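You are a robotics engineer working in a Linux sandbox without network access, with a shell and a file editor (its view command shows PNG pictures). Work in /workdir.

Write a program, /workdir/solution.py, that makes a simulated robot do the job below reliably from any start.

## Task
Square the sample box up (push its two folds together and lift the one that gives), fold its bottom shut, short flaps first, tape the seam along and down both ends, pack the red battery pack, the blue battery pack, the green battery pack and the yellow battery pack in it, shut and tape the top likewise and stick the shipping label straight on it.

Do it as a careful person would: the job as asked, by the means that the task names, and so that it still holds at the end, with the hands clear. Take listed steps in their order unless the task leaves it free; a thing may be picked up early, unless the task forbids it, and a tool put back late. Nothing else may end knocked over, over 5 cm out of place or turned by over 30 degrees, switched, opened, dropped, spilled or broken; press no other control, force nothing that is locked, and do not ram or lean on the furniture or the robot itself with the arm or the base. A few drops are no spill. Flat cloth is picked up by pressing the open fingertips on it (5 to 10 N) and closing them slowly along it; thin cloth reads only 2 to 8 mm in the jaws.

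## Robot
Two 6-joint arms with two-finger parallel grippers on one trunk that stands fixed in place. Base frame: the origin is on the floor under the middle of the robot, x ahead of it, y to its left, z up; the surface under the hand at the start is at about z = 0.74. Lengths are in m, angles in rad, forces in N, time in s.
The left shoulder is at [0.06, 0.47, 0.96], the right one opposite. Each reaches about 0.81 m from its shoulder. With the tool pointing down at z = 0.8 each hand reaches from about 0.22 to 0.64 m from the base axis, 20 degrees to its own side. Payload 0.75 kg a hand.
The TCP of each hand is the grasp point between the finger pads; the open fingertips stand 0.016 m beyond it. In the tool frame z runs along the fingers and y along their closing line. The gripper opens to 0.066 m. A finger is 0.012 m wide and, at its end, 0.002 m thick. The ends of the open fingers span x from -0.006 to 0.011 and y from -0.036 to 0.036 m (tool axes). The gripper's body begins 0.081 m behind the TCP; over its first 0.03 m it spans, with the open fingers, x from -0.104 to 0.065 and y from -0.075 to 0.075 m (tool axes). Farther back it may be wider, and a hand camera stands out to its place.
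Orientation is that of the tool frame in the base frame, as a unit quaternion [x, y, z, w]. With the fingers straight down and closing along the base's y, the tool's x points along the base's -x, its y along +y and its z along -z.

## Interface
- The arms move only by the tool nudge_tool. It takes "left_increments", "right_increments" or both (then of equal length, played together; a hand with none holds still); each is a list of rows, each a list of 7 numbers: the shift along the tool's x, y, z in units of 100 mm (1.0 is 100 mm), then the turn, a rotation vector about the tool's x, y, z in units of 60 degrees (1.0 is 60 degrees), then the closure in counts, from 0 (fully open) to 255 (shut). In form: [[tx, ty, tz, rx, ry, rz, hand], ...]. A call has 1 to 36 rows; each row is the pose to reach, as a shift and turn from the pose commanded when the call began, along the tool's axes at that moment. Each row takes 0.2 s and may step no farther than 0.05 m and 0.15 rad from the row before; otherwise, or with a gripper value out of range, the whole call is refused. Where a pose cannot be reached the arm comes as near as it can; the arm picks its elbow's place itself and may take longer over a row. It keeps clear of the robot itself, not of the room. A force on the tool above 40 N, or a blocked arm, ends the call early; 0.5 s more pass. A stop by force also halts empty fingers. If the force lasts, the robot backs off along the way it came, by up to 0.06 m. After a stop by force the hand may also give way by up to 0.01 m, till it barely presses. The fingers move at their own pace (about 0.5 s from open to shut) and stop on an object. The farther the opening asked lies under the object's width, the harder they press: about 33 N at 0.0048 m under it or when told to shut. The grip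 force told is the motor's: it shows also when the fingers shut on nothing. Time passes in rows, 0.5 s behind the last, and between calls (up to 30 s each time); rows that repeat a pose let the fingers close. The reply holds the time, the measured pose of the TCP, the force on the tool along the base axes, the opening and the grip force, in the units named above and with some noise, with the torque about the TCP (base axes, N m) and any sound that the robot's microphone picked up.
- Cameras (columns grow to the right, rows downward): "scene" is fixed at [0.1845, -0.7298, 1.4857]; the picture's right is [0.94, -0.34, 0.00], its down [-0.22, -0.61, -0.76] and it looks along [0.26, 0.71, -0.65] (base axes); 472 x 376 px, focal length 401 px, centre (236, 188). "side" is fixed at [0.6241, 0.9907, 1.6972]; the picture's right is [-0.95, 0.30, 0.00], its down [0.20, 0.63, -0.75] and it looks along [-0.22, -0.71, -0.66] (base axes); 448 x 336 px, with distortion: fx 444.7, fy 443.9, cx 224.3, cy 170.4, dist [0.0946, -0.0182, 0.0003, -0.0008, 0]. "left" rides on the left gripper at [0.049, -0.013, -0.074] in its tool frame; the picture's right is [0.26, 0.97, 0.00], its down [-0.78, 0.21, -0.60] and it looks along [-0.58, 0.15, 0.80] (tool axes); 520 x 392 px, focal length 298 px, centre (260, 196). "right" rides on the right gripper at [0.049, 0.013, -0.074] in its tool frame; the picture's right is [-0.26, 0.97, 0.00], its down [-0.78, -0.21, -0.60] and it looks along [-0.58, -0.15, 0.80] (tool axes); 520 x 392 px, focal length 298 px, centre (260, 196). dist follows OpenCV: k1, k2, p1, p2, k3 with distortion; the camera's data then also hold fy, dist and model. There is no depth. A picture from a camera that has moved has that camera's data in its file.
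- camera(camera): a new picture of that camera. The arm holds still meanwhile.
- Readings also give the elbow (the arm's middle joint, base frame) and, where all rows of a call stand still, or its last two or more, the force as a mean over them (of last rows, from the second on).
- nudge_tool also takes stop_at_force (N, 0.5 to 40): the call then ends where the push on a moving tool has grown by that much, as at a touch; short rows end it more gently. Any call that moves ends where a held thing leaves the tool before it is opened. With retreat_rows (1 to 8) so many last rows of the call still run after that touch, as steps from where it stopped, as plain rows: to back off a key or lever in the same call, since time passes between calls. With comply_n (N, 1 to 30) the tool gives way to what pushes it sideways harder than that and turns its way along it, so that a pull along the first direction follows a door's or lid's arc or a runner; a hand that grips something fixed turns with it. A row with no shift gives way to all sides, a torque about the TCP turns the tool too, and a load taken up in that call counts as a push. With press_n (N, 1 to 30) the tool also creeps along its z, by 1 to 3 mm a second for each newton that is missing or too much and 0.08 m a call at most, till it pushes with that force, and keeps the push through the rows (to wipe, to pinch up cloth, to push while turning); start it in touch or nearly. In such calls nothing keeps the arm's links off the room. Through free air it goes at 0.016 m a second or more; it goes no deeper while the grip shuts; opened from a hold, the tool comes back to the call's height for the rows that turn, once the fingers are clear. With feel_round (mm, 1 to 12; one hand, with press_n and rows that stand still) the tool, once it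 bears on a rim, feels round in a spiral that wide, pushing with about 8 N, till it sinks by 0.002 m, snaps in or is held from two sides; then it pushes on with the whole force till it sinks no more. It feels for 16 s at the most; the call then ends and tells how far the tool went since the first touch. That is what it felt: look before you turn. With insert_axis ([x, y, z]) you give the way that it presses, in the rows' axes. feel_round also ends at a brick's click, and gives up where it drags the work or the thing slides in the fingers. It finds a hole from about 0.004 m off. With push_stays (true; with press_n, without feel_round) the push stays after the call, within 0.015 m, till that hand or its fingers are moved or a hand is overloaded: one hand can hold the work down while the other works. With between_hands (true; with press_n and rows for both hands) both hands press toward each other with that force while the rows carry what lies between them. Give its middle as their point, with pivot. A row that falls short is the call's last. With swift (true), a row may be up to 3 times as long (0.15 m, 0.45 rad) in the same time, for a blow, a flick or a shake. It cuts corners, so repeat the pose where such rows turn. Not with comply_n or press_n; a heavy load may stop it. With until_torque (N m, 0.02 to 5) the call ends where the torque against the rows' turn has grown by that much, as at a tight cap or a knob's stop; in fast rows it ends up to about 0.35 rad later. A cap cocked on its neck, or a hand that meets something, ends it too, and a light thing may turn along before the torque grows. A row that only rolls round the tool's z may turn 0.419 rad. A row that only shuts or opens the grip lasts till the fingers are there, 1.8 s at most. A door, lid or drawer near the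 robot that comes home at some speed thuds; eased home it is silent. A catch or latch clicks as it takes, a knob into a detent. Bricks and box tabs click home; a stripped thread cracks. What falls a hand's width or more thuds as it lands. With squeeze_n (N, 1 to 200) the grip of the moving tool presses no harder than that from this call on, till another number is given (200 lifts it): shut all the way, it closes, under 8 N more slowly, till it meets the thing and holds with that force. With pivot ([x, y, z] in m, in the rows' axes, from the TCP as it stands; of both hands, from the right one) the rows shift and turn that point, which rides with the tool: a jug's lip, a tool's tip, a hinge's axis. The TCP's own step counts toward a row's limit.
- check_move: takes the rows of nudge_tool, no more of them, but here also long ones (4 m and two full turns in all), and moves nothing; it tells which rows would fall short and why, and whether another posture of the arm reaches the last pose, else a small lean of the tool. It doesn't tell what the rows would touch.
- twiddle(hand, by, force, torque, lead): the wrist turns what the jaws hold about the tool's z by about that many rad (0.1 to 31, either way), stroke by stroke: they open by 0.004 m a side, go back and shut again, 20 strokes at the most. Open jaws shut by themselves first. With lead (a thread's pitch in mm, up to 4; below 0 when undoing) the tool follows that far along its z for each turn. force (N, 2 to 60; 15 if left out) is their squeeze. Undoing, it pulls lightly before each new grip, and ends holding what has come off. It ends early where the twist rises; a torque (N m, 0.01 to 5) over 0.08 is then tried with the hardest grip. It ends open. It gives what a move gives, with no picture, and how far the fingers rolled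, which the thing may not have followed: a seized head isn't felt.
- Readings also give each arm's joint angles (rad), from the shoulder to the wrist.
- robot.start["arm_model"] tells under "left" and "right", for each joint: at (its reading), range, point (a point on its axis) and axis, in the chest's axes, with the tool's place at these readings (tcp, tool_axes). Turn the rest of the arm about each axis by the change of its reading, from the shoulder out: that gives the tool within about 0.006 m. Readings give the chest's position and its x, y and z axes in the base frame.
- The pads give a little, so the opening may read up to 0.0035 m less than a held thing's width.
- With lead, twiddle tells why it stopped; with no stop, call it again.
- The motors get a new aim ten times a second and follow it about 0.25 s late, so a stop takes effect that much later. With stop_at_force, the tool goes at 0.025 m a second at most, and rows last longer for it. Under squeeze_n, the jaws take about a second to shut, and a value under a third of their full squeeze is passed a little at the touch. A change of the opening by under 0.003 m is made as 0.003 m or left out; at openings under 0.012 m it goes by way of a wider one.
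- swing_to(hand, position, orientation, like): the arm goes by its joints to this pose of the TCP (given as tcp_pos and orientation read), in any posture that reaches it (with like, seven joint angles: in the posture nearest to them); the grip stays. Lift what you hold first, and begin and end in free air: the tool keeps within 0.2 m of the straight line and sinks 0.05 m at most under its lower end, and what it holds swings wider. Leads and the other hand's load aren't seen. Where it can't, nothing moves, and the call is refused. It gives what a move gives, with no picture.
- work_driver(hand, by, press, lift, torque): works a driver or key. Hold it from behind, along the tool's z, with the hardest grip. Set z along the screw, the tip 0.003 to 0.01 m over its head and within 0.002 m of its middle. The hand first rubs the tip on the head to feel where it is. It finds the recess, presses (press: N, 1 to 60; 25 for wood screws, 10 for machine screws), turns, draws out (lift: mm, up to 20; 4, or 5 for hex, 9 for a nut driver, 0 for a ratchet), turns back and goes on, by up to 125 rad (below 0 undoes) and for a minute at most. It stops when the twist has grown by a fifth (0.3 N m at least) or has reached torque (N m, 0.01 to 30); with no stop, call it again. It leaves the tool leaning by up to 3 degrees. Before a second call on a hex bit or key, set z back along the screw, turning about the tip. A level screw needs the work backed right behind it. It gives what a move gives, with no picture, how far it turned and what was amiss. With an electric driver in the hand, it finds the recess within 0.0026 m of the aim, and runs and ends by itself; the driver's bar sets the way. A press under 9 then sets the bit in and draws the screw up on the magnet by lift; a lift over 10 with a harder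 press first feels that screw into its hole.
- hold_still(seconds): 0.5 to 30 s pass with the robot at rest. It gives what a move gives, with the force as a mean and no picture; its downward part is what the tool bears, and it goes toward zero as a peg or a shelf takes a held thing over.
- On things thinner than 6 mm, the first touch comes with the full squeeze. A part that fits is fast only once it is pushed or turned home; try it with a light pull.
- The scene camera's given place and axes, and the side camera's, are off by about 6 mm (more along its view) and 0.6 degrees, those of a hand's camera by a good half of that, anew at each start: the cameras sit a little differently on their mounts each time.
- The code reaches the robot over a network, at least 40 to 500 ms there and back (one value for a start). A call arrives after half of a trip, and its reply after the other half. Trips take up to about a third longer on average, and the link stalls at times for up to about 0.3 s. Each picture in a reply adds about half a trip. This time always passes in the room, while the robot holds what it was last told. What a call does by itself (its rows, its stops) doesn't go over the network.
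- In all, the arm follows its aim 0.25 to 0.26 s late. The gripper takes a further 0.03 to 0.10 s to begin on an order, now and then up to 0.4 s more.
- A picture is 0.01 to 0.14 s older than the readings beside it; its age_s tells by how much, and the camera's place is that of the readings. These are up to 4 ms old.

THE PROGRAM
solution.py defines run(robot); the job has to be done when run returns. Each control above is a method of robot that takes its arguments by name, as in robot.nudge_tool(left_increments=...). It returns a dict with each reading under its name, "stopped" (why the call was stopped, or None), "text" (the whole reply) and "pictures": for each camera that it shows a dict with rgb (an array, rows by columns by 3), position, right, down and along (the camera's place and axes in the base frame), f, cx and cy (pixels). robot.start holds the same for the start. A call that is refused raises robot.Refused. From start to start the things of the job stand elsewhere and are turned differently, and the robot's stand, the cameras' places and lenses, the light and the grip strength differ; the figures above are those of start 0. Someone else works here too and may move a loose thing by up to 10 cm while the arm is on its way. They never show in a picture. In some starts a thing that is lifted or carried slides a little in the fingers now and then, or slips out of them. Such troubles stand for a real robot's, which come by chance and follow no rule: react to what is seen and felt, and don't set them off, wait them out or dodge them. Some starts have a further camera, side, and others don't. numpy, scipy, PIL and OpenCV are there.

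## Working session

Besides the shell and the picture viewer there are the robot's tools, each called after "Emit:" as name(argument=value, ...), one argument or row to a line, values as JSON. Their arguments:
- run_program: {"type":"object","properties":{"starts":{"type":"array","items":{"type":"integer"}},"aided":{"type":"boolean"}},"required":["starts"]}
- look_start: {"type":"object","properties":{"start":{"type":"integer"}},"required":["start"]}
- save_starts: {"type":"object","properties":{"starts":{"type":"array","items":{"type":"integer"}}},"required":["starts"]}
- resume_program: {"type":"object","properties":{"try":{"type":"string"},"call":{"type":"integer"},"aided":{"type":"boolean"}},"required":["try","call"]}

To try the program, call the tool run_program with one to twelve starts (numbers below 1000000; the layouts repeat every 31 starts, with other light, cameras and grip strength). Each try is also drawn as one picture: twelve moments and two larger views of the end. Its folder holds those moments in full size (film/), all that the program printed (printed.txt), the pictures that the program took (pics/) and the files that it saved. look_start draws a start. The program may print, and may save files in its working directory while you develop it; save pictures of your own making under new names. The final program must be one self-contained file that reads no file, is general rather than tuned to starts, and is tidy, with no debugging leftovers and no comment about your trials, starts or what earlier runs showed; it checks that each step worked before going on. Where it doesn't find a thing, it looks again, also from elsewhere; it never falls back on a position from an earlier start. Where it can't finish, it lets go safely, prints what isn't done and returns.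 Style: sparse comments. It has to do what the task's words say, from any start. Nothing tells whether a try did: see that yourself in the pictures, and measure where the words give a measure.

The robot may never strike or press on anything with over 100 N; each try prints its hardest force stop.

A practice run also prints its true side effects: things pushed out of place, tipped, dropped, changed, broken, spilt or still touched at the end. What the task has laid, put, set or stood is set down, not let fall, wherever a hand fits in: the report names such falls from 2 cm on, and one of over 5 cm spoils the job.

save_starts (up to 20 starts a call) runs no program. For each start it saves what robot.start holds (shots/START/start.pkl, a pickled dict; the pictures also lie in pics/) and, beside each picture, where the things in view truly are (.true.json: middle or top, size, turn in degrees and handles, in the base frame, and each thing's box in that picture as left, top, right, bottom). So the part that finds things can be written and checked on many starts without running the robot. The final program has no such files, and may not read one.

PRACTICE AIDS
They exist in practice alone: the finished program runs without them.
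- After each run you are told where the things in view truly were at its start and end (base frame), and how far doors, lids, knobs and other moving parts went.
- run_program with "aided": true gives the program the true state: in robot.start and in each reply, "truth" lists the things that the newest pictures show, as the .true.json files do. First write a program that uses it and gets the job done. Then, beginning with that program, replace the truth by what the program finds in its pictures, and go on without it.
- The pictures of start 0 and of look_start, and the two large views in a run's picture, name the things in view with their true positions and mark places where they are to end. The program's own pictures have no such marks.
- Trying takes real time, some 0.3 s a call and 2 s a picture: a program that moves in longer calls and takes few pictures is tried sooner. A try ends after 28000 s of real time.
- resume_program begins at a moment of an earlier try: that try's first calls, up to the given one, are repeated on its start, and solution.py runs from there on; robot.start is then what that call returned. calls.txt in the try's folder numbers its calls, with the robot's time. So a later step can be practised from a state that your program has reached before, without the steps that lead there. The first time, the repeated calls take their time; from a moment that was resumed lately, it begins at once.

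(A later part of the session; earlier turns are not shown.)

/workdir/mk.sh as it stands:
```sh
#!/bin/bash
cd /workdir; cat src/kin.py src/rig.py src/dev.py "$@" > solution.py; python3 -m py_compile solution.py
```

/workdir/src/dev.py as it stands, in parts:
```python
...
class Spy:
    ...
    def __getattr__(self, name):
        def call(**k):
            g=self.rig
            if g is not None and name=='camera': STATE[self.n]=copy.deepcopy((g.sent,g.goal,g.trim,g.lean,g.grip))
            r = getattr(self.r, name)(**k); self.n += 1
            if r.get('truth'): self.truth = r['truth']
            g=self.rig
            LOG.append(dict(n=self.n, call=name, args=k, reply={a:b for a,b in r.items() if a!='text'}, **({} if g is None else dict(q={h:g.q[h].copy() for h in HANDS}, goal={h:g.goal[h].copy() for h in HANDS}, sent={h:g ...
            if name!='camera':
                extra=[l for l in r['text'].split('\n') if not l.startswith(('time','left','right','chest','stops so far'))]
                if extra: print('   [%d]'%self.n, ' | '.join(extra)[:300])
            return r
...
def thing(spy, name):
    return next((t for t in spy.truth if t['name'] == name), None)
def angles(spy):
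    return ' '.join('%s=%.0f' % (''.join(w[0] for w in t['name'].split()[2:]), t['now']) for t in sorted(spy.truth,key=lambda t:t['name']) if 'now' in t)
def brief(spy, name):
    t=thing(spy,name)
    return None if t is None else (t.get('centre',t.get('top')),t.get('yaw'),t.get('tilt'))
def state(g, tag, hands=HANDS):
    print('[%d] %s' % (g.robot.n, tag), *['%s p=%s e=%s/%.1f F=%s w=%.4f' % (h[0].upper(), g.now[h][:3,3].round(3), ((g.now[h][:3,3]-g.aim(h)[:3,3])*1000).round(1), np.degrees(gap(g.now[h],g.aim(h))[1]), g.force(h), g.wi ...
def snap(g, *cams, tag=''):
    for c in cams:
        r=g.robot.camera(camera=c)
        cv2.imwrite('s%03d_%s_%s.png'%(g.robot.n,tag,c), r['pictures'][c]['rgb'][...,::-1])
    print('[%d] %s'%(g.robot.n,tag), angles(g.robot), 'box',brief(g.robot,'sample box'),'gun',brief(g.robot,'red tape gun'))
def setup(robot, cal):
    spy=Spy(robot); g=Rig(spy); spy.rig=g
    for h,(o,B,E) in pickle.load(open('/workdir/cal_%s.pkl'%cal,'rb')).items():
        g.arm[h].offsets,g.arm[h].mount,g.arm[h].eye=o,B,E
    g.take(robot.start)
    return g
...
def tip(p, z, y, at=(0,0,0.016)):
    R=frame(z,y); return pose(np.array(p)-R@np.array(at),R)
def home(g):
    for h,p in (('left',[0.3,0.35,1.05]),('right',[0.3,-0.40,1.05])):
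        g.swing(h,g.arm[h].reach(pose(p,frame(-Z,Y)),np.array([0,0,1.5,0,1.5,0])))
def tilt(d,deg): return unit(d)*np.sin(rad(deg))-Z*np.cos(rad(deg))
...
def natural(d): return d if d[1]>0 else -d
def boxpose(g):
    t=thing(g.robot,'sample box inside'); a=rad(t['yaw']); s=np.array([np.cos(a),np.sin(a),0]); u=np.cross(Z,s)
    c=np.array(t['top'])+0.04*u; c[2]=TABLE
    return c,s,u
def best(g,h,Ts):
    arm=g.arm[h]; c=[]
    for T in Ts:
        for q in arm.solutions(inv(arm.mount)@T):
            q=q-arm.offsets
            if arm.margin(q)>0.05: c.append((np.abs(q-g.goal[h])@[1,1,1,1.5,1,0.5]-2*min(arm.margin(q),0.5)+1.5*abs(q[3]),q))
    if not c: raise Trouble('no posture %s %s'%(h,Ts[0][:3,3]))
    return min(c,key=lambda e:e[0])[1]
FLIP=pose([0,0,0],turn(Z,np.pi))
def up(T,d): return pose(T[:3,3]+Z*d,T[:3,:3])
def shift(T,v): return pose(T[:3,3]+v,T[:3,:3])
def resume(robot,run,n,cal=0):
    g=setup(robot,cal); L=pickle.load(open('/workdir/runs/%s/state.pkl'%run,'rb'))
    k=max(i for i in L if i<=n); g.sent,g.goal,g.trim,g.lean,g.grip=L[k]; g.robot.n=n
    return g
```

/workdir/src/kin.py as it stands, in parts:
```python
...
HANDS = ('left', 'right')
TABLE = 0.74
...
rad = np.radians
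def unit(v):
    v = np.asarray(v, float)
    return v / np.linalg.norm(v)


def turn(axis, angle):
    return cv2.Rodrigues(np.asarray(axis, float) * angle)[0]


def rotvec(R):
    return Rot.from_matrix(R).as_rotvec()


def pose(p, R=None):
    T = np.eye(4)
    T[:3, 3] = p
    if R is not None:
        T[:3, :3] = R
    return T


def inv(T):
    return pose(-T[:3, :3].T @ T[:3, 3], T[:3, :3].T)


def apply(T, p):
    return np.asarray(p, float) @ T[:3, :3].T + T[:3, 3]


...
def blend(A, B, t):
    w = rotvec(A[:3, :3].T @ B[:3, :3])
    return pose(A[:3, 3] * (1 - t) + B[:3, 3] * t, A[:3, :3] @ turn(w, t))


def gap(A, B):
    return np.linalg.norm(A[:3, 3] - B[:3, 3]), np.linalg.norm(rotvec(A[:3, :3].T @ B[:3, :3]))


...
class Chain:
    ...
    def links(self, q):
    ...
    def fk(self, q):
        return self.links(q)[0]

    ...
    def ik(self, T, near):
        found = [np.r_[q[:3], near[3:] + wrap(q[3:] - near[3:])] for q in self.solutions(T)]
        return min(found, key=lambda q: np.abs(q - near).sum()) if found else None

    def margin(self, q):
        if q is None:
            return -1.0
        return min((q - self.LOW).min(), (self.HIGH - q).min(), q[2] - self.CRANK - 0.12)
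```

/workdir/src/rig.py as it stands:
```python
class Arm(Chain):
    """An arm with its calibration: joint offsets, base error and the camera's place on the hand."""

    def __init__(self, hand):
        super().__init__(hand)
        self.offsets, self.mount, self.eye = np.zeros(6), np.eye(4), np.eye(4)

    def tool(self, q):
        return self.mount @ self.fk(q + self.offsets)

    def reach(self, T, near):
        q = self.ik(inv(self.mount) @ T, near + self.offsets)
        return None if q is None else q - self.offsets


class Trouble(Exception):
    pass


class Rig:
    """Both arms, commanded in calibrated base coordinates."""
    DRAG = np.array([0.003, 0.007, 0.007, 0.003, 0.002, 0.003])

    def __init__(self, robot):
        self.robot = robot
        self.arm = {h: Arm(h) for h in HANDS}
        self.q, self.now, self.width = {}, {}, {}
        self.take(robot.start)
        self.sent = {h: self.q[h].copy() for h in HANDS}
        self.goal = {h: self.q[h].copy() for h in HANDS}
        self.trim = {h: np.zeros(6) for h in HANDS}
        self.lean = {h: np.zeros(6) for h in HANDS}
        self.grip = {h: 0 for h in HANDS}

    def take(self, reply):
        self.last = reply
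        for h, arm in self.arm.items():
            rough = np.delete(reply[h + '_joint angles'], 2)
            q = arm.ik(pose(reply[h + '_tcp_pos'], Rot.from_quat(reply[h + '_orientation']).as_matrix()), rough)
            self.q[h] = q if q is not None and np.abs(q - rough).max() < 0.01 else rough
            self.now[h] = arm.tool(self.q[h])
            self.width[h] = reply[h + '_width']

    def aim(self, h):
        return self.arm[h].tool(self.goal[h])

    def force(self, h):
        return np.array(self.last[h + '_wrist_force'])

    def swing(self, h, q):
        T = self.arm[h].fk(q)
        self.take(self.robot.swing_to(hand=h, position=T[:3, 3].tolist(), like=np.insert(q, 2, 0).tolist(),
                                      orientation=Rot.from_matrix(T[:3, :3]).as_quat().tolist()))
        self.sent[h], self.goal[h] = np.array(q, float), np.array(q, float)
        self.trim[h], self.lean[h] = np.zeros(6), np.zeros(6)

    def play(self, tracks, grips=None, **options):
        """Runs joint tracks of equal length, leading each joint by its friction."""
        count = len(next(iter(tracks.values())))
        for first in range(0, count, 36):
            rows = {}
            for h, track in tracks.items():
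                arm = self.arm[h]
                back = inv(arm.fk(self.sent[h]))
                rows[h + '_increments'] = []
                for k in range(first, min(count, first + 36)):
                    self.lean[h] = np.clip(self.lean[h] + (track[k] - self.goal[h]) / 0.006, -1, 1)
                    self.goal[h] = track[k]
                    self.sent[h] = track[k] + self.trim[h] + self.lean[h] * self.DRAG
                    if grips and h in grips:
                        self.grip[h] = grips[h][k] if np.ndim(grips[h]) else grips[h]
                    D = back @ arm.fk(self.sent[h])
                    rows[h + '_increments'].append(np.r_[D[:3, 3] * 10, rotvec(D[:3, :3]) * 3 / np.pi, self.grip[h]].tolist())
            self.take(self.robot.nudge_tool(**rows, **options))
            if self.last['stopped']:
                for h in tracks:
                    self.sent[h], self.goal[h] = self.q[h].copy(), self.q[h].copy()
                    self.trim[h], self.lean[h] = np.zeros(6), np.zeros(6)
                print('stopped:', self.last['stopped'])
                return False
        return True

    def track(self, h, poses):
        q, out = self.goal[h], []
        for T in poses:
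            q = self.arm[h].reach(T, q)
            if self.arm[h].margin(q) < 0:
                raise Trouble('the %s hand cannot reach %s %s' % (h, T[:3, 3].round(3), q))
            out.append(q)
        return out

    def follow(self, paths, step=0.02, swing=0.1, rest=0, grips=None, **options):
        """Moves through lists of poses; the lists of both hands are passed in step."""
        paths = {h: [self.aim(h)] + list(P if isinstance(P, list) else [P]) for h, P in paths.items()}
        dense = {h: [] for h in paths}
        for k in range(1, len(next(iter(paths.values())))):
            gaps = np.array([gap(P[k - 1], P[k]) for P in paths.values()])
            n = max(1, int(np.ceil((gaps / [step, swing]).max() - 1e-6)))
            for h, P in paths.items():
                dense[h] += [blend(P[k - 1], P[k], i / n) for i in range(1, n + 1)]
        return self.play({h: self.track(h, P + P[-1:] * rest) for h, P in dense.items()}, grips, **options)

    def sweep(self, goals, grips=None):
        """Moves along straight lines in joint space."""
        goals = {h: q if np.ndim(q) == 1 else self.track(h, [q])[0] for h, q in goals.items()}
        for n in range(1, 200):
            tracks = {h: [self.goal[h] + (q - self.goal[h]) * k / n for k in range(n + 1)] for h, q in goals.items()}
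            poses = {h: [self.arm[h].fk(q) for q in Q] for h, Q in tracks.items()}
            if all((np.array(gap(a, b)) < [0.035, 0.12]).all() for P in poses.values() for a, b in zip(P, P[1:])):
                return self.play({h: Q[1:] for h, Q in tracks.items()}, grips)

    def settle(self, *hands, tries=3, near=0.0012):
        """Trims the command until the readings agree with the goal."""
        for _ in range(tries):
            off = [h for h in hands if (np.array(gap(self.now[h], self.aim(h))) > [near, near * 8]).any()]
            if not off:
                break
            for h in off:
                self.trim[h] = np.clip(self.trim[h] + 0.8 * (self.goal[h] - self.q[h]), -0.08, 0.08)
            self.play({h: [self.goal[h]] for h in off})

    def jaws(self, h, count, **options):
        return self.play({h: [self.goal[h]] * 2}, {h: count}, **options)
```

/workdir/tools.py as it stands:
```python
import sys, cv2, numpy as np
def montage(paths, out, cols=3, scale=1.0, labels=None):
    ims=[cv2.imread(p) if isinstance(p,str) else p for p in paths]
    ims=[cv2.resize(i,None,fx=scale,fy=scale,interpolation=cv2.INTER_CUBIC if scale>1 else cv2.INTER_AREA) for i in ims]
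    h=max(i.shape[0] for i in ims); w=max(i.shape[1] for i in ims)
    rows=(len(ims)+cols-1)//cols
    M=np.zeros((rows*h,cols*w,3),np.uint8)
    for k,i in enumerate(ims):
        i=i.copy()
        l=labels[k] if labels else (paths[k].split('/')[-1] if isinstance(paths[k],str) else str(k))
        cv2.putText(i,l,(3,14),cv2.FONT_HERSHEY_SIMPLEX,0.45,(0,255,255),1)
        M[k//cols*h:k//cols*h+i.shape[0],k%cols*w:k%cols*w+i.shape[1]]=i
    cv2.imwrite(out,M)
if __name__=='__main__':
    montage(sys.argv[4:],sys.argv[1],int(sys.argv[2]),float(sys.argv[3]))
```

```bash
cd /workdir && python3 - <<'EOF'
s=open('src/rig.py').read()
a=s.index('class Rig:')
s=s[:a]+'''class Rig:
    """Both arms, commanded in calibrated base coordinates, with a force that the fingertips are to exert."""

    def __init__(self, robot):
        self.robot = robot
        self.arm = {h: Arm(h) for h in HANDS}
        self.q, self.now, self.width = {}, {}, {}
        self.take(robot.start)
        self.sent, self.goal, self.trim, self.lean, self.push = {}, {}, {}, {}, {}
        self.grip = {h: 0 for h in HANDS}
        for h in HANDS:
            self.restart(h, self.q[h])

    def restart(self, h, q):
        self.sent[h], self.goal[h] = np.array(q, float), np.array(q, float)
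        self.trim[h], self.lean[h], self.push[h] = np.zeros(6), np.zeros(6), np.zeros(3)

    def take(self, reply):
        self.last = reply
        for h, arm in self.arm.items():
            rough = np.delete(reply[h + '_joint angles'], 2)
            q = arm.ik(pose(reply[h + '_tcp_pos'], Rot.from_quat(reply[h + '_orientation']).as_matrix()), rough)
            self.q[h] = q if q is not None and np.abs(q - rough).max() < 0.01 else rough
            self.now[h] = arm.tool(self.q[h])
            self.width[h] = reply[h + '_width']

    def aim(self, h):
        return self.arm[h].tool(self.goal[h])

    def force(self, h):
        return np.array(self.last[h + '_wrist_force'])

    def swing(self, h, q):
        T = self.arm[h].fk(q)
        self.take(self.robot.swing_to(hand=h, position=T[:3, 3].tolist(), like=np.insert(q, 2, 0).tolist(),
                                      orientation=Rot.from_matrix(T[:3, :3]).as_quat().tolist()))
        self.restart(h, q)

    def play(self, tracks, grips=None, pushes=None, **options):
        """Runs joint tracks of equal length, leading each joint by what its load and friction take."""
        count = len(next(iter(tracks.values())))
        for first in range(0, count, 36):
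            rows = {}
            for h, track in tracks.items():
                arm = self.arm[h]
                back = inv(arm.fk(self.sent[h]))
                rows[h + '_increments'] = []
                for k in range(first, min(count, first + 36)):
                    self.lean[h] = np.clip(self.lean[h] + (track[k] - self.goal[h]) / 0.006, -1, 1)
                    self.goal[h] = track[k]
                    if pushes and h in pushes:
                        self.push[h] = pushes[h][k]
                    if grips and h in grips:
                        self.grip[h] = grips[h][k] if np.ndim(grips[h]) else grips[h]
                    self.sent[h] = track[k] + self.trim[h] + arm.lead(track[k], self.lean[h], self.push[h])
                    D = back @ arm.fk(self.sent[h])
                    rows[h + '_increments'].append(np.r_[D[:3, 3] * 10, rotvec(D[:3, :3]) * 3 / np.pi, self.grip[h]].tolist())
            self.take(self.robot.nudge_tool(**rows, **options))
            if self.last['stopped']:
                for h in tracks:
                    self.restart(h, self.q[h])
                print('stopped:', self.last['stopped'])
                return False
        return True

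    def track(self, h, poses):
        q, out = self.goal[h], []
        for T in poses:
            q = self.arm[h].reach(T, q)
            if self.arm[h].margin(q) < 0:
                raise Trouble('the %s hand cannot reach %s %s' % (h, T[:3, 3].round(3), q))
            out.append(q)
        return out

    def follow(self, paths, step=0.02, swing=0.08, rest=0, grips=None, **options):
        """Moves through lists of stations, each a pose or a (pose, force); the lists of both hands are passed in step."""
        legs = {}
        for h, P in paths.items():
            legs[h] = [(self.aim(h), self.push[h])]
            for S in P if isinstance(P, list) else [P]:
                legs[h].append((S[0], np.asarray(S[1], float)) if isinstance(S, tuple) else (S, np.zeros(3)))
        poses, pushes = {h: [] for h in legs}, {h: [] for h in legs}
        for k in range(1, len(next(iter(legs.values())))):
            sizes = [(*gap(P[k - 1][0], P[k][0]), np.linalg.norm(P[k][1] - P[k - 1][1])) for P in legs.values()]
            n = max(1, int(np.ceil((np.array(sizes) / [step, swing, 3.0]).max() - 1e-6)))
            for h, P in legs.items():
                for t in np.arange(1, n + 1) / n:
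                    poses[h].append(blend(P[k - 1][0], P[k][0], t))
                    pushes[h].append(P[k - 1][1] * (1 - t) + P[k][1] * t)
        return self.play({h: self.track(h, P + P[-1:] * rest) for h, P in poses.items()}, grips,
                         {h: F + F[-1:] * rest for h, F in pushes.items()}, **options)

    def sweep(self, goals, grips=None):
        """Moves along straight lines in joint space."""
        goals = {h: q if np.ndim(q) == 1 else self.track(h, [q])[0] for h, q in goals.items()}
        for n in range(1, 200):
            tracks = {h: [self.goal[h] + (q - self.goal[h]) * k / n for k in range(n + 1)] for h, q in goals.items()}
            poses = {h: [self.arm[h].fk(q) for q in Q] for h, Q in tracks.items()}
            if all((np.array(gap(a, b)) < [0.028, 0.1]).all() for P in poses.values() for a, b in zip(P, P[1:])):
                for h in goals:
                    self.trim[h] = self.trim[h] * 0.5
                return self.play({h: Q[1:] for h, Q in tracks.items()}, grips)

    def settle(self, *hands, tries=3, near=0.0012):
        """Trims the command until the readings agree with the goal."""
        for _ in range(tries):
            off = [h for h in hands if (np.array(gap(self.now[h], self.aim(h))) > [near, near * 10]).any()]
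            if not off:
                break
            for h in off:
                self.trim[h] = np.clip(self.trim[h] + 0.8 * (self.goal[h] - self.q[h]), -0.08, 0.08)
            self.play({h: [self.goal[h]] for h in off})

    def jaws(self, h, count, **options):
        return self.play({h: [self.goal[h]] * 2}, {h: count}, **options)
'''
s=s.replace('''    """An arm with its calibration: joint offsets, base error and the camera's place on the hand."""
''','''    """An arm with its calibration: joint offsets, base error and the camera's place on the hand."""
    STIFFNESS = np.array([72.0, 330, 220, 60, 65, 15])
    SAG = np.array([0, 0.0235, 0.025, 0.094, 0.07, 0])
    DRAG = np.array([0.0045, 0.0018, 0.006, 0.003, 0.0025, 0.005])
    LOADED_DRAG = np.array([0, 0.015, 0.007, 0.02, 0, 0])
''')
s=s.replace('''        return None if q is None else q - self.offsets
''','''        return None if q is None else q - self.offsets

    def lead(self, q, lean, force):
        T, points, axes = self.links(q)
        masses = ((0.6, points[2], 2), (0.4, points[3], 3), (1.0, apply(T, -0.11 * Z), 6))
        weight = sum(m * np.cross(axes, p - points)[:, 2] * (np.arange(6) < n) for m, p, n in masses)
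        torque = np.cross(axes, apply(T, 0.016 * Z) - points) @ force
        return weight * self.SAG + lean * (self.DRAG + np.abs(weight) * self.LOADED_DRAG) + torque / self.STIFFNESS
''')
open('src/rig.py','w').write(s)
d=open('src/dev.py').read()
d=d.replace("g.lean,g.grip","g.lean,g.grip,g.push")
open('src/dev.py','w').write(d)
EOF
cat > src/e10.py <<'EOF'
def drag(g,h,p,d0,q,d1):
    y0=natural(d0); y1=natural(d1)
    g.sweep({h:tip(p+Z*0.07,-Z,y0)},{h:0}); g.follow({h:tip(p+Z*0.02,-Z,y0)}); g.settle(h)
    g.follow({h:[tip(p+Z*0.012,-Z,y0),(tip(p+Z*0.012,-Z,y0),-7*Z)]},step=0.005); state(g,'press',[h])
    F=-7*Z+3*unit(q-p)
    g.follow({h:[(tip(p+Z*0.012,-Z,y0),F),(tip(q+Z*0.012,-Z,y1),F)]},step=0.01); state(g,'drag',[h])
    g.follow({h:[tip(q+Z*0.012,-Z,y1),tip(q+Z*0.1,-Z,y1)]})
def main(robot):
    g=setup(robot,0); g.robot.n=98; home(g); snap(g,'side',tag='ready')
    c,s,u=boxpose(g)
    drag(g,'right',c+s*0.075,s,np.array([0.42,-0.04-0.075,0.74]),-Y)
    g.sweep({'right':tip([0.4,-0.35,0.95],-Z,Y)}); snap(g,'side',tag='dragged')
    c,s,u=boxpose(g); print(c)
    def L(d,z): return tip(c+s*(d-0.11)+Z*z,tilt(s,35),-s,(0.003,-0.001,0.016))
    def fold(th): return c+s*(0.11+0.15*np.cos(rad(th)))+Z*(0.0036+0.15*np.sin(rad(th)))
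    def R(p,t=20): return tip(p,tilt(-s,t),-s,(0.003,-0.033,0.016))
    def diag(th): return unit(c-0.11*s+Z*0.0036-fold(th))
    p0=fold(2)-Z*0.0005
    g.sweep({'left':L(-0.005,0.08),'right':R(p0+s*0.01+Z*0.07)},{'left':255,'right':0})
    g.follow({'left':L(-0.005,0.008),'right':R(p0+s*0.01+Z*0.004)},step=0.01); g.settle(*HANDS)
    g.follow({'left':[L(-0.005,0),(L(-0.005,0),-4*Z)],'right':[R(p0+s*0.006)]*2},step=0.004); g.settle('right'); state(g,'down')
    c=c-s*0.004; p0=p0-s*0.004
    g.follow({'left':[(L(-0.001,0),-4*Z),(L(-0.001,0),-4*Z+12*s)],'right':[R(p0),(R(p0),-15*s)]},step=0.004); state(g,'push'); print(angles(g.robot))
    snap(g,'left','right',tag='poke')
    for th,F in ((6,15),(12,14),(25,8)):
        g.follow({'left':(L(-0.001,0),-4*Z+(F-3)*s),'right':(R(fold(th)),F*diag(th))},step=0.004); state(g,'lift',['right']); print(angles(g.robot),brief(g.robot,'sample box'))
    if thing(g.robot,'sample box left wall')['now']<8: return
    g.follow({'left':[(L(-0.001,0),-4*Z)]*4,'right':[(R(fold(th)),4*diag(th)) for th in (40,55,70,80)]},step=0.01); state(g,'up'); snap(g,'side','scene',tag='80')
    def top(th,lift=0): return tip(fold(th)-s*0.063+Z*(0.0036+lift),tilt(-s,7),-s,(0.003,0.033,0.016))
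    g.follow({'right':[(top(82),-2*s),(top(82),-s-5*Z)]},step=0.005); state(g,'top',['right']); snap(g,'right',tag='top')
    g.follow({'left':[L(-0.002,0.002),L(-0.05,0.05),L(-0.13,0.2)]}); snap(g,'side',tag='free')
    for th,F in ((95,5),(110,3),(125,1),(140,0)):
        g.follow({'right':[(top(th-7),-F*Z-s),(top(th),-F*Z)]},step=0.01); state(g,'over',['right']); print(angles(g.robot),brief(g.robot,'sample box'))
    snap(g,'side','scene',tag='140')
    g.follow({'right':[top(125,0.002),top(110,0.005),top(100,0.015),top(100,0.08)]},step=0.008)
    g.sweep({'right':tip([0.4,-0.35,1.0],-Z,Y)}); snap(g,'side','scene',tag='rest')
EOF
./mk.sh src/e10.py
```

```text
(no output)
```

Emit:
resume_program(
  try="010_start0",
  call=98,
  aided=true,
)

```text
start 0: the program ran to its end; ended at 250 s after 45 calls; force stops 0; side effects: none; picture: runs/015_start0/film.png
truly, at the start (base frame, m): sample box middle [0.406, -0.097, 0.742], turned -71.0 degrees; battery pack middle [0.334, 0.134, 0.75], turned 167.0 degrees; sample box inside top [0.368, -0.11, 0.818], turned -71.0 degrees; battery pack middle [0.301, 0.311, 0.75], turned -67.0 degrees; battery pack middle [0.473, 0.112, 0.75], turned 18.0 degrees; battery pack middle [0.46, 0.237, 0.75], turned 10.0 degrees; shipping label middle [0.607, 0.198, 0.815], turned -85.0 degrees; sample box left bottom flap middle [0.319, -0.09, 0.748], turned to 0.0 degrees (shut 90.0, open 0.0); sample box front bottom flap middle [0.327, -0.124, 0.742], turned to 0.0 degrees (shut 90.0, open 0.0); sample box left wall middle [0.395, -0.064, 0.748], turned to 2.0 degrees (shut 90.0, open 0.0); sample box left top flap middle [0.47, -0.038, 0.748], turned to 0.0 degrees (shut 90.0, open 0.0); clipboard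 middle [0.5, 0.375, 0.746], turned -88.0 degrees; sample box back bottom flap middle [0.375, -0.266, 0.751], turned to 0.0 degrees (shut 90.0, open 0.0); sample box front top flap middle [0.485, -0.07, 0.742], turned to 0.0 degrees (shut 90.0, open 0.0); sample box back wall middle [0.454, -0.239, 0.751], turned to 178.0 degrees (shut 90.0, open 0.0); label feeder middle [0.633, 0.2, 0.777], turned -85.0 degrees
truly, at the end (base frame, m): sample box middle [0.421, -0.015, 0.742], turned -87.0 degrees; battery pack middle [0.299, 0.316, 0.77], turned 113.0 degrees; battery pack middle [0.301, 0.311, 0.75], turned -67.0 degrees; battery pack middle [0.457, 0.247, 0.77], turned 1.0 degrees; battery pack middle [0.459, 0.238, 0.75], turned 9.0 degrees; shipping label middle [0.607, 0.198, 0.815], turned -85.0 degrees; sample box left wall middle [0.415, 0.091, 0.819], turned to 85.9 degrees (shut 90.0, open 0.0); sample box left top flap middle [0.495, 0.095, 0.819], turned to 0.0 degrees (shut 90.0, open 0.0); sample box left bottom flap middle [0.335, 0.087, 0.819], turned to 0.0 degrees (shut 90.0, open 0.0); sample box back wall middle [0.421, -0.026, 0.895], turned to 94.1 degrees (shut 90.0, open 0.0); clipboard middle [0.5, 0.375, 0.746], turned -88.0 degrees; red tape gun middle [0.44, -0.45, 0.769], turned 6.0 degrees; sample box back top flap middle [0.505, -0.022, 0.895], turned to 0.0 degrees (shut 90.0, open 0.0); sample box back bottom flap middle [0.338, -0.031, 0.895], turned to 0.0 degrees (shut 90.0, open 0.0); label feeder middle [0.633, 0.2, 0.777], turned -85.0 degrees; sample box right bottom flap middle [0.347, -0.137, 0.818], turned to -0.0 degrees (shut 90.0, open 0.0)
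truly, parts that move: sample box left bottom flap turns from 90 (shut) to 0 (open) degrees: 0 at the start, 0 to 0 on the way, 0 at the end; sample box front bottom flap turns from 90 (shut) to 0 (open) degrees: 0 at the start, 0 to 0.1 on the way, 0.1 at the end; sample box left wall turns from 90 (shut) to 0 (open) degrees: 2 at the start, 2 to 135 on the way, 85.9 at the end; sample box left top flap turns from 90 (shut) to 0 (open) degrees: 0 at the start, 0 to 0 on the way, 0 at the end; sample box back bottom flap turns from 90 (shut) to 0 (open) degrees: 0 at the start, 0 to 0 on the way, 0 at the end; sample box front top flap turns from 90 (shut) to 0 (open) degrees: 0 at the start, 0 to 0.1 on the way, 0.1 at the end; sample box back wall turns from 90 (shut) to 0 (open) degrees: 178 at the start, 45 to 178 on the way, 94.1 at the end; sample box right bottom flap turns from 90 (shut) to 0 (open) degrees: -0 at the start, -0 to -0 on the way, -0 at the end
0.5]/0.3 F=[ 0.1 -0.3  0.7] w=0.0660
[121] push L p=[0.416 0.099 0.756] e=[-1.7 -4.2  3.4]/0.4 F=[-0.8 12.2 12.5] w=0.0000 R p=[ 0.439 -0.256  0.776] e=[ 3.5 -3.7  1.1]/1.1 F=[ -1.1 -17.3   0.1] w=0.0660
bbf=0 btf=0 bw=178 ftf=0 lbf=0 ltf=0 lw=2 rbf=-0 rw=2
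[123] poke bbf=0 btf=0 bw=178 fbf=0 ftf=0 lbf=0 ltf=0 lw=2 rw=2 box ([0.421, -0.02, 0.742], -87.0, 0) gun None
[124] lift R p=[ 0.439 -0.254  0.787] e=[ 3.  -3.   1.6]/0.3 F=[  0.6 -18.5  -2. ] w=0.0660
bbf=0 btf=0 bw=173 fbf=0 ftf=0 lbf=0 ltf=0 lw=7 rw=7 ([0.421, -0.02, 0.742], -87.0, 0)
[125] lift R p=[ 0.439 -0.251  0.804] e=[ 3.4 -2.3  2.7]/0.7 F=[  0.7 -15.1  -1. ] w=0.0660
bbf=0 btf=0 bw=167 fbf=0 ftf=0 lbf=0 ltf=0 lw=13 rw=13 ([0.421, -0.02, 0.742], -87.0, 0)
[126] lift R p=[ 0.438 -0.239  0.838] e=[ 3.  -0.7  4.7]/0.7 F=[ 0.  -8.   1.1] w=0.0660
bbf=0 btf=0 bw=153 fbf=0 ftf=0 lbf=0 ltf=0 lw=27 rw=27 ([0.421, -0.02, 0.742], -86.0, 0)
[127] up L p=[0.415 0.1   0.756] e=[-2.6 -2.7  3.1]/0.9 F=[-0.7 -0.4 15. ] w=0.0000 R p=[ 0.428 -0.126  0.919] e=[-1.4  2.   1.6]/0.3 F=[-2.2 -4.1  0.3] w=0.0660
[129] 80 bbf=0 btf=0 bw=97 ftf=0 lbf=0 ltf=0 lw=83 rbf=-0 rtf=-0 rw=83 box ([0.419, -0.022, 0.744], -87.0, 0) gun None
[130] top R p=[ 0.43  -0.121  0.91 ] e=[ 0.5 -0.4  2.5]/0.4 F=[-3.6 -3.7  5.2] w=0.0660
[131] top bbf=0 btf=0 bw=97 ftf=0 lbf=0 ltf=0 lw=83 rbf=-0 rtf=-0 rw=83 box ([0.42, -0.022, 0.743], -87.0, 0) gun None
[133] free bbf=0 btf=0 bw=98 fbf=0 ftf=0 ltf=0 lw=82 rbf=-0 rtf=-0 rw=82 box ([0.42, -0.021, 0.742], -87.0, 0) gun None
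[134] over R p=[ 0.429 -0.089  0.911] e=[ 2.  -3.   2.8]/0.7 F=[-3.5 -4.3  6.1] w=0.0660
bbf=0 btf=0 bw=86 fbf=0 ftf=0 lbf=0 lw=94 rbf=-0 rtf=-0 rw=94 ([0.42, -0.02, 0.742], -87.0, 0)
[135] over R p=[ 0.427 -0.05   0.903] e=[ 1.4 -1.6  3.4]/0.5 F=[-3.4 -3.3  3.1] w=0.0660
bbf=0 btf=0 bw=71 fbf=0 ftf=0 ltf=0 lw=109 rbf=-0 rtf=-0 rw=109 ([0.42, -0.02, 0.742], -87.0, 0)
[136] over R p=[ 0.425 -0.014  0.886] e=[ 1.1 -0.7  3.8]/0.4 F=[-3.3 -3.5  0.9] w=0.0660
bbf=0 btf=0 bw=56 fbf=0 ftf=0 ltf=0 lw=124 rbf=-0 rtf=-0 rw=124 ([0.42, -0.02, 0.742], -87.0, 0)
[137] over R p=[0.429 0.011 0.868] e=[ 7.4 -4.  12.8]/1.2 F=[-3.6 -6.4  6. ] w=0.0660
bbf=0 btf=0 bw=45 fbf=0 ftf=0 ltf=0 lw=135 rbf=-0 rtf=-0 rw=135 ([0.421, -0.016, 0.742], -87.0, 0)
[139] 140 bbf=0 btf=0 bw=45 fbf=0 ftf=0 lw=135 rbf=-0 rtf=-0 rw=135 box ([0.421, -0.015, 0.742], -87.0, 0) gun None
[143] rest bbf=0 btf=0 bw=94 lbf=0 ltf=0 lw=86 rbf=-0 box ([0.421, -0.015, 0.742], -87.0, 0) gun ([0.44, -0.45, 0.769], 6.0, 0)
```

```bash
cd /workdir && head -9 runs/015_start0/printed.txt | cut -c1-230; python3 tools.py v/a.png 4 0.9 runs/015_start0/s12[2389]*.png runs/015_start0/s131*.png runs/015_start0/s13[89]*.png runs/015_start0/s143*
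```

```text
[101] ready bbf=0 bw=178 lbf=0 lw=2 rbf=-0 rw=2 box ([0.416, 0.015, 0.742], -85.0, 0) gun ([0.44, -0.45, 0.769], 6.0, 0)
[107] press R p=[ 0.422 -0.058  0.766] e=[-0.9  1.  -1.6]/0.3 F=[-1.6 -1.6  5.3] w=0.0658
[108] drag R p=[ 0.426 -0.121  0.766] e=[ 5.5 -5.6 -1.5]/0.5 F=[2.3 4.  0.5] w=0.0660
[111] dragged bbf=0 btf=0 bw=178 rbf=-0 rw=2 box ([0.421, -0.022, 0.742], -87.0, 0) gun ([0.44, -0.45, 0.769], 6.0, 0)
[ 0.4209 -0.0219  0.74  ]
[120] down L p=[0.416 0.099 0.756] e=[-1.7 -4.6  3.9]/0.8 F=[ 1.4 -3.  11.2] w=0.0000 R p=[ 0.437 -0.259  0.774] e=[ 0.9  2.4 -0.5]/0.3 F=[ 0.1 -0.3  0.7] w=0.0660
[121] push L p=[0.416 0.099 0.756] e=[-1.7 -4.2  3.4]/0.4 F=[-0.8 12.2 12.5] w=0.0000 R p=[ 0.439 -0.256  0.776] e=[ 3.5 -3.7  1.1]/1.1 F=[ -1.1 -17.3   0.1] w=0.0660
bbf=0 btf=0 bw=178 ftf=0 lbf=0 ltf=0 lw=2 rbf=-0 rw=2
[123] poke bbf=0 btf=0 bw=178 fbf=0 ftf=0 lbf=0 ltf=0 lw=2 rw=2 box ([0.421, -0.02, 0.742], -87.0, 0) gun None
```

View /workdir/v/a.png

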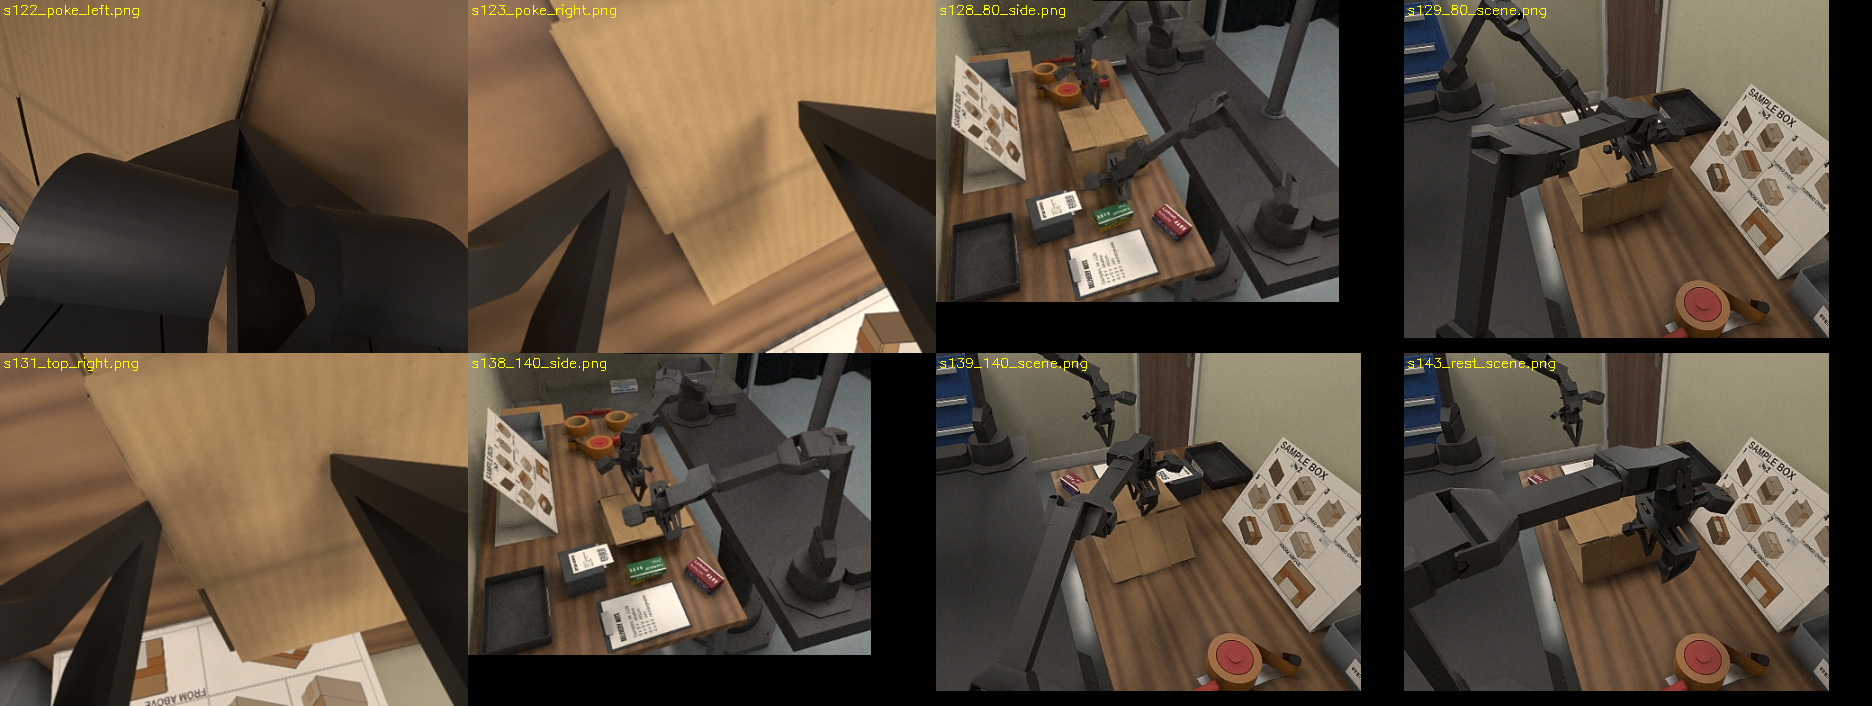

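```bash
cd /workdir && cat > src/box.py <<'EOF'
def boxframe(g):
    """x along the long wall from the left fold, y from the front wall to the back wall, z toward the top."""
    T={t['name'][11:]:t for t in g.robot.truth if t['name'].startswith('sample box ')}
    P=[];Q=[]
    loc={'left wall':(-.1118,0,0),'right wall':(.1118,0,0),'back wall':(0,.0768,0)}
    for k,v in loc.items():
        if k in T: P.append(v); Q.append(T[k]['centre'])
    t=thing(g.robot,'sample box')
    if t: P.append((0,-.0768,0)); Q.append(t['centre'])
    for e,sg in (('top',1),('bottom',-1)):
        for k,v in (('left',(-.1118,0,.0418)),('right',(.1118,0,.0418)),('front',(0,-.0768,.0455)),('back',(0,.0768,.0455))):
            if k+' '+e+' flap' in T: P.append(np.array(v)*[1,1,sg]); Q.append(T[k+' '+e+' flap']['pivot'])
    P=np.array(P)*[1,1,-1]; Q=np.array(Q)
    R=Rot.align_vectors(Q-Q.mean(0),P-P.mean(0))[0].as_matrix(); p=Q.mean(0)-R@P.mean(0)
    res=np.abs(P@R.T+p-Q).max()
    print('box',p.round(4),'x',R[:,0].round(2),'bottom',R[:,2].round(2),'res %.4f n=%d'%(res,len(P)))
    return pose(p,R)
def tumble(g,B,n,half,goal,lift,alpha=40,squeeze=7):
    """n: the level direction from the box to the left hand. The box tips away from the robot."""
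    u=np.cross(n,Z); d=unit(u-Z); c=B[:3,3]
    G={h:tip(c+k*n*half,-k*n*np.cos(rad(alpha))+d*np.sin(rad(alpha)),-k*np.cross(d,n),(0.003,0,0.016)) for h,k in zip(HANDS,(1,-1))}
    K=dict(zip(HANDS,(1,-1)))
    Q={h:best(g,h,[shift(G[h],K[h]*n*0.04+Z*0.1),shift(G[h],K[h]*n*0.04+Z*0.1)@FLIP]) for h in HANDS}
    g.sweep(Q,{h:0 for h in HANDS}); print(Q)
    for h in HANDS:
        R=g.aim(h)[:3,:3]; side=np.sign(R[:,0]@-n*K[h]); print(h,'camera inward' if side>0 else 'mount inward')
        G[h]=tip(c+K[h]*n*half,R[:,2],R[:,1],(0.009 if side>0 else -0.003,0,0.016))
    g.follow({h:shift(G[h],K[h]*n*0.012) for h in HANDS}); g.settle(*HANDS,near=0.002)
    g.follow({h:[G[h],(G[h],-K[h]*n*squeeze)] for h in HANDS},step=0.005); state(g,'squeezed')
    def at(p,a): 
        M=pose(p,turn(n,a))@pose(-c)
        return {h:(M@G[h],-K[h]*n*squeeze) for h in HANDS}
    hi=np.r_[c[:2],lift]; hi2=np.r_[goal[:2],lift]
    S=[at(hi,0)]+[at(hi+(hi2-hi)*t,t*np.pi/2) for t in np.arange(1,7)/6]+[at(goal+Z*0.012,np.pi/2)]
    g.follow({h:[s[h] for s in S] for h in HANDS},step=0.012,swing=0.07); g.settle(*HANDS,tries=1); state(g,'turned'); snap(g,'side',tag='turned')
    E=at(goal,np.pi/2); g.follow(E,step=0.004); state(g,'down')
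    g.follow({h:[E[h][0],shift(E[h][0],K[h]*n*0.015),shift(E[h][0],K[h]*n*0.05+Z*0.1)] for h in HANDS},step=0.012)
EOF
cat > src/e11.py <<'EOF'
def main(robot):
    g=resume(robot,'015_start0',143); home(g); snap(g,'side','scene',tag='a'); B=boxframe(g)
    n=-B[:3,0]; n[2]=0; n=unit(n)
    tumble(g,B,n,0.1136,np.array([0.40,-0.04,TABLE+0.1205]),TABLE+0.16)
    home(g); snap(g,'side','scene',tag='stood'); B=boxframe(g)
    a=B[:3,0]*[1,1,0]; a=unit(a); top=B[:3,3]+Z*0.0418
    def P(k,ang,r=0.055,t=25):
        e=k*a; p=top+e*0.1118+(Z*np.cos(rad(ang))-e*np.sin(rad(ang)))*r+(e*np.cos(rad(ang))+Z*np.sin(rad(ang)))*0.002
        return tip(p,tilt(-e,t),Y if a[1]>0 else -a,(0.003,0,0.016))
    K={'left':-1,'right':1}
    g.sweep({h:shift(P(K[h],0),K[h]*a*0.03+Z*0.06) for h in HANDS},{h:255 for h in HANDS})
    g.follow({h:shift(P(K[h],0),K[h]*a*0.01) for h in HANDS}); g.settle(*HANDS,near=0.002)
    last=0
    for ang in (30,60,90,110,130):
        g.follow({h:[P(K[h],x) for x in np.arange(last+10,ang+1,10)] for h in HANDS},step=0.008); last=ang
        state(g,'fold %d'%ang); snap(g,'side',tag='f%d'%ang)
    g.follow({h:[up(P(K[h],130),0.13)] for h in HANDS},step=0.01); home(g); snap(g,'side','scene',tag='short'); B=boxframe(g)
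EOF
./mk.sh src/box.py src/e11.py
```

```text
(no output)
```

Emit:
resume_program(
  try="015_start0",
  call=143,
  aided=true,
)

```text
start 0: the program ran to its end; ended at 322 s after 34 calls; force stops 0; side effects: none; picture: runs/016_start0/film.png
truly, at the start (base frame, m): sample box middle [0.406, -0.097, 0.742], turned -71.0 degrees; battery pack middle [0.334, 0.134, 0.75], turned 167.0 degrees; sample box inside top [0.368, -0.11, 0.818], turned -71.0 degrees; battery pack middle [0.301, 0.311, 0.75], turned -67.0 degrees; battery pack middle [0.473, 0.112, 0.75], turned 18.0 degrees; battery pack middle [0.46, 0.237, 0.75], turned 10.0 degrees; shipping label middle [0.607, 0.198, 0.815], turned -85.0 degrees; sample box left bottom flap middle [0.319, -0.09, 0.748], turned to 0.0 degrees (shut 90.0, open 0.0); sample box front bottom flap middle [0.327, -0.124, 0.742], turned to 0.0 degrees (shut 90.0, open 0.0); sample box left wall middle [0.395, -0.064, 0.748], turned to 2.0 degrees (shut 90.0, open 0.0); sample box left top flap middle [0.47, -0.038, 0.748], turned to 0.0 degrees (shut 90.0, open 0.0); clipboard middle [0.5, 0.375, 0.746], turned -88.0 degrees; sample box back bottom flap middle [0.375, -0.266, 0.751], turned to 0.0 degrees (shut 90.0, open 0.0); sample box front top flap middle [0.485, -0.07, 0.742], turned to 0.0 degrees (shut 90.0, open 0.0); sample box back wall middle [0.454, -0.239, 0.751], turned to 178.0 degrees (shut 90.0, open 0.0); label feeder middle [0.633, 0.2, 0.777], turned -85.0 degrees
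truly, at the end (base frame, m): sample box middle [0.327, -0.044, 0.861], turned -86.0 degrees; battery pack middle [0.299, 0.316, 0.77], turned 113.0 degrees; sample box inside top [0.404, -0.039, 0.901], turned -86.0 degrees; battery pack middle [0.301, 0.311, 0.75], turned -67.0 degrees; battery pack middle [0.457, 0.247, 0.77], turned 1.0 degrees; battery pack middle [0.459, 0.238, 0.75], turned 9.0 degrees; shipping label middle [0.607, 0.198, 0.815], turned -85.0 degrees; red tape gun middle [0.44, -0.45, 0.769], turned 6.0 degrees; sample box right wall middle [0.412, -0.151, 0.861], turned to 89.7 degrees (shut 90.0, open 0.0); sample box right bottom flap middle [0.409, -0.115, 0.918], turned to 67.2 degrees (shut 90.0, open 0.0); sample box left wall middle [0.397, 0.073, 0.861], turned to 89.7 degrees (shut 90.0, open 0.0); sample box left bottom flap middle [0.399, 0.037, 0.918], turned to 67.9 degrees (shut 90.0, open 0.0); clipboard middle [0.5, 0.375, 0.746], turned -88.0 degrees; sample box front bottom flap middle [0.327, -0.044, 0.945], turned to 0.1 degrees (shut 90.0, open 0.0); spare tape roll middle [0.36, -0.635, 0.764], turned 90.0 degrees; sample box right top flap middle [0.411, -0.151, 0.782], turned to -0.0 degrees (shut 90.0, open 0.0)
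truly, parts that move: sample box left bottom flap turns from 90 (shut) to 0 (open) degrees: 0 at the start, 0 to 124.7 on the way, 67.9 at the end; sample box front bottom flap turns from 90 (shut) to 0 (open) degrees: 0 at the start, 0 to 0.1 on the way, 0.1 at the end; sample box left wall turns from 90 (shut) to 0 (open) degrees: 2 at the start, 2 to 135 on the way, 89.7 at the end; sample box left top flap turns from 90 (shut) to 0 (open) degrees: 0 at the start, 0 to 0 on the way, 0 at the end; sample box back bottom flap turns from 90 (shut) to 0 (open) degrees: 0 at the start, 0 to 0 on the way, 0 at the end; sample box front top flap turns from 90 (shut) to 0 (open) degrees: 0 at the start, 0 to 3.5 on the way, 1.7 at the end; sample box back wall turns from 90 (shut) to 0 (open) degrees: 178 at the start, 45 to 178 on the way, 90.3 at the end; sample box right bottom flap turns from 90 (shut) to 0 (open) degrees: -0 at the start, -0 to 124.3 on the way, 67.2 at the end
unt inward
right mount inward
[151] squeezed L p=[0.409 0.107 0.823] e=[ 0.6  0.3 -1.3]/0.4 F=[-2.5 11.5  2.6] w=0.0658 R p=[ 0.425 -0.149  0.824] e=[ 2.9 -0.1  0.3]/0.5 F=[ 0.  -9.5  2. ] w=0.0660
[153] turned L p=[0.4   0.089 0.875] e=[ 1.6  1.  -3.2]/0.2 F=[-0.3  9.4  0.6] w=0.0660 R p=[ 0.412 -0.167  0.878] e=[-0.4  0.1 -0.5]/0.5 F=[ 0.  -8.3  0.9] w=0.0660
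[154] turned bbf=0 btf=0 bw=86 lbf=0 ltf=0 lw=94 rbf=-0 rtf=-0 rw=94 box ([0.323, -0.047, 0.873], -88.0, 91) gun None
[155] down L p=[0.4   0.088 0.869] e=[1.6 0.  2.9]/0.4 F=[-2.   9.6  3.2] w=0.0660 R p=[ 0.413 -0.168  0.866] e=[ 0.3 -0.7 -0. ]/0.3 F=[ -0.5 -10.1   1.6] w=0.0660
[160] stood fbf=0 lbf=0 lw=91 rbf=1 rtf=-0 rw=91 box ([0.326, -0.045, 0.861], -86.0, 90) gun ([0.44, -0.45, 0.769], 6.0, 0)
box [ 0.4023 -0.0394  0.8612] x [ 0.07 -1.    0.  ] bottom [0. 0. 1.] res 0.0008 n=7
[163] fold 30 L p=[0.406 0.061 0.966] e=[6.7 7.5 0.1]/1.0 F=[-3.3  7.8  0.6] w=0.0000 R p=[ 0.42  -0.142  0.965] e=[  8.6 -10.6  -0.7]/1.2 F=[-1.9 -6.9  1.2] w=0.0000
[164] f30 bbf=0 btf=3 bw=90 fbf=0 lbf=24 ltf=0 lw=90 rbf=21 rtf=-0 rw=90 box ([0.33, -0.045, 0.861], -86.0, 90) gun None
[165] fold 60 L p=[0.408 0.037 0.948] e=[7.  4.5 1.1]/0.8 F=[-2.7  6.3  2.6] w=0.0000 R p=[ 0.418 -0.117  0.948] e=[ 8.3 -6.3  0.9]/1.0 F=[-2.1 -5.3  2.8] w=0.0000
[166] f60 bbf=0 btf=3 bw=90 fbf=0 lbf=57 ltf=0 lw=90 rbf=54 rtf=-0 rw=90 box ([0.33, -0.045, 0.861], -86.0, 90) gun None
[167] fold 90 L p=[0.407 0.027 0.921] e=[5.7 2.5 1.9]/0.6 F=[0.  2.1 3.6] w=0.0000 R p=[ 0.417 -0.108  0.924] e=[ 7.2 -5.1  4.1]/1.4 F=[ 2.8 -1.   4.1] w=0.0000
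[168] f90 bbf=0 btf=0 bw=90 fbf=0 lbf=89 ltf=0 lw=90 rbf=85 rtf=-0 rw=90 box ([0.329, -0.045, 0.861], -86.0, 90) gun None
[169] fold 110 L p=[0.405 0.028 0.905] e=[4.1 0.7 4.2]/0.7 F=[0.1 0.1 4.4] w=0.0000 R p=[ 0.415 -0.108  0.904] e=[ 5.  -2.9  3.5]/1.2 F=[1.6 0.1 4.5] w=0.0000
[170] f110 bbf=0 btf=-0 bw=90 fbf=0 lbf=107 ltf=0 lw=90 rbf=106 rtf=-0 rw=90 box ([0.328, -0.045, 0.861], -86.0, 90) gun None
[171] fold 130 L p=[0.401 0.032 0.889] e=[ 0.3 -3.9  5.4]/0.6 F=[ 1.8 -4.5  2.8] w=0.0000 R p=[ 0.409 -0.11   0.886] e=[-0.7  3.7  2.7]/0.8 F=[0.6 1.3 4.8] w=0.0000
[172] f130 bbf=0 bw=90 fbf=0 ftf=4 lbf=125 ltf=0 lw=90 rbf=124 rtf=-0 rw=90 box ([0.327, -0.045, 0.861], -86.0, 90) gun None
[177] short fbf=0 lbf=68 lw=90 rbf=67 rtf=-0 rw=90 box ([0.327, -0.044, 0.861], -86.0, 90) gun ([0.44, -0.45, 0.769], 6.0, 0)
box [ 0.404  -0.0391  0.8612] x [ 0.06 -1.    0.  ] bottom [-0.  0.  1.] res 0.0008 n=7
```

```bash
cd /workdir && ls runs/005_start8 runs/007_start8 | head -60; ls v
```

```text
runs/005_start8:
calls.txt
film
film.png
log.pkl
pics
printed.txt
s007__right.png
s012__right.png
s016__right.png
s021__right.png
s026__right.png
s031__right.png
s036__right.png
solution.py

runs/007_start8:
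calls.txt
film
film.png
log.pkl
pics
printed.txt
s007_a_left.png
s010_b_left.png
s012_c_left.png
s017_d_left.png
solution.py
a.png
b.png
```

```bash
cd /workdir && python3 tools.py v/a.png 3 1.15 runs/005_start8/s0{07,12,16,21,26,31}*.png
```

```text
(no output)
```

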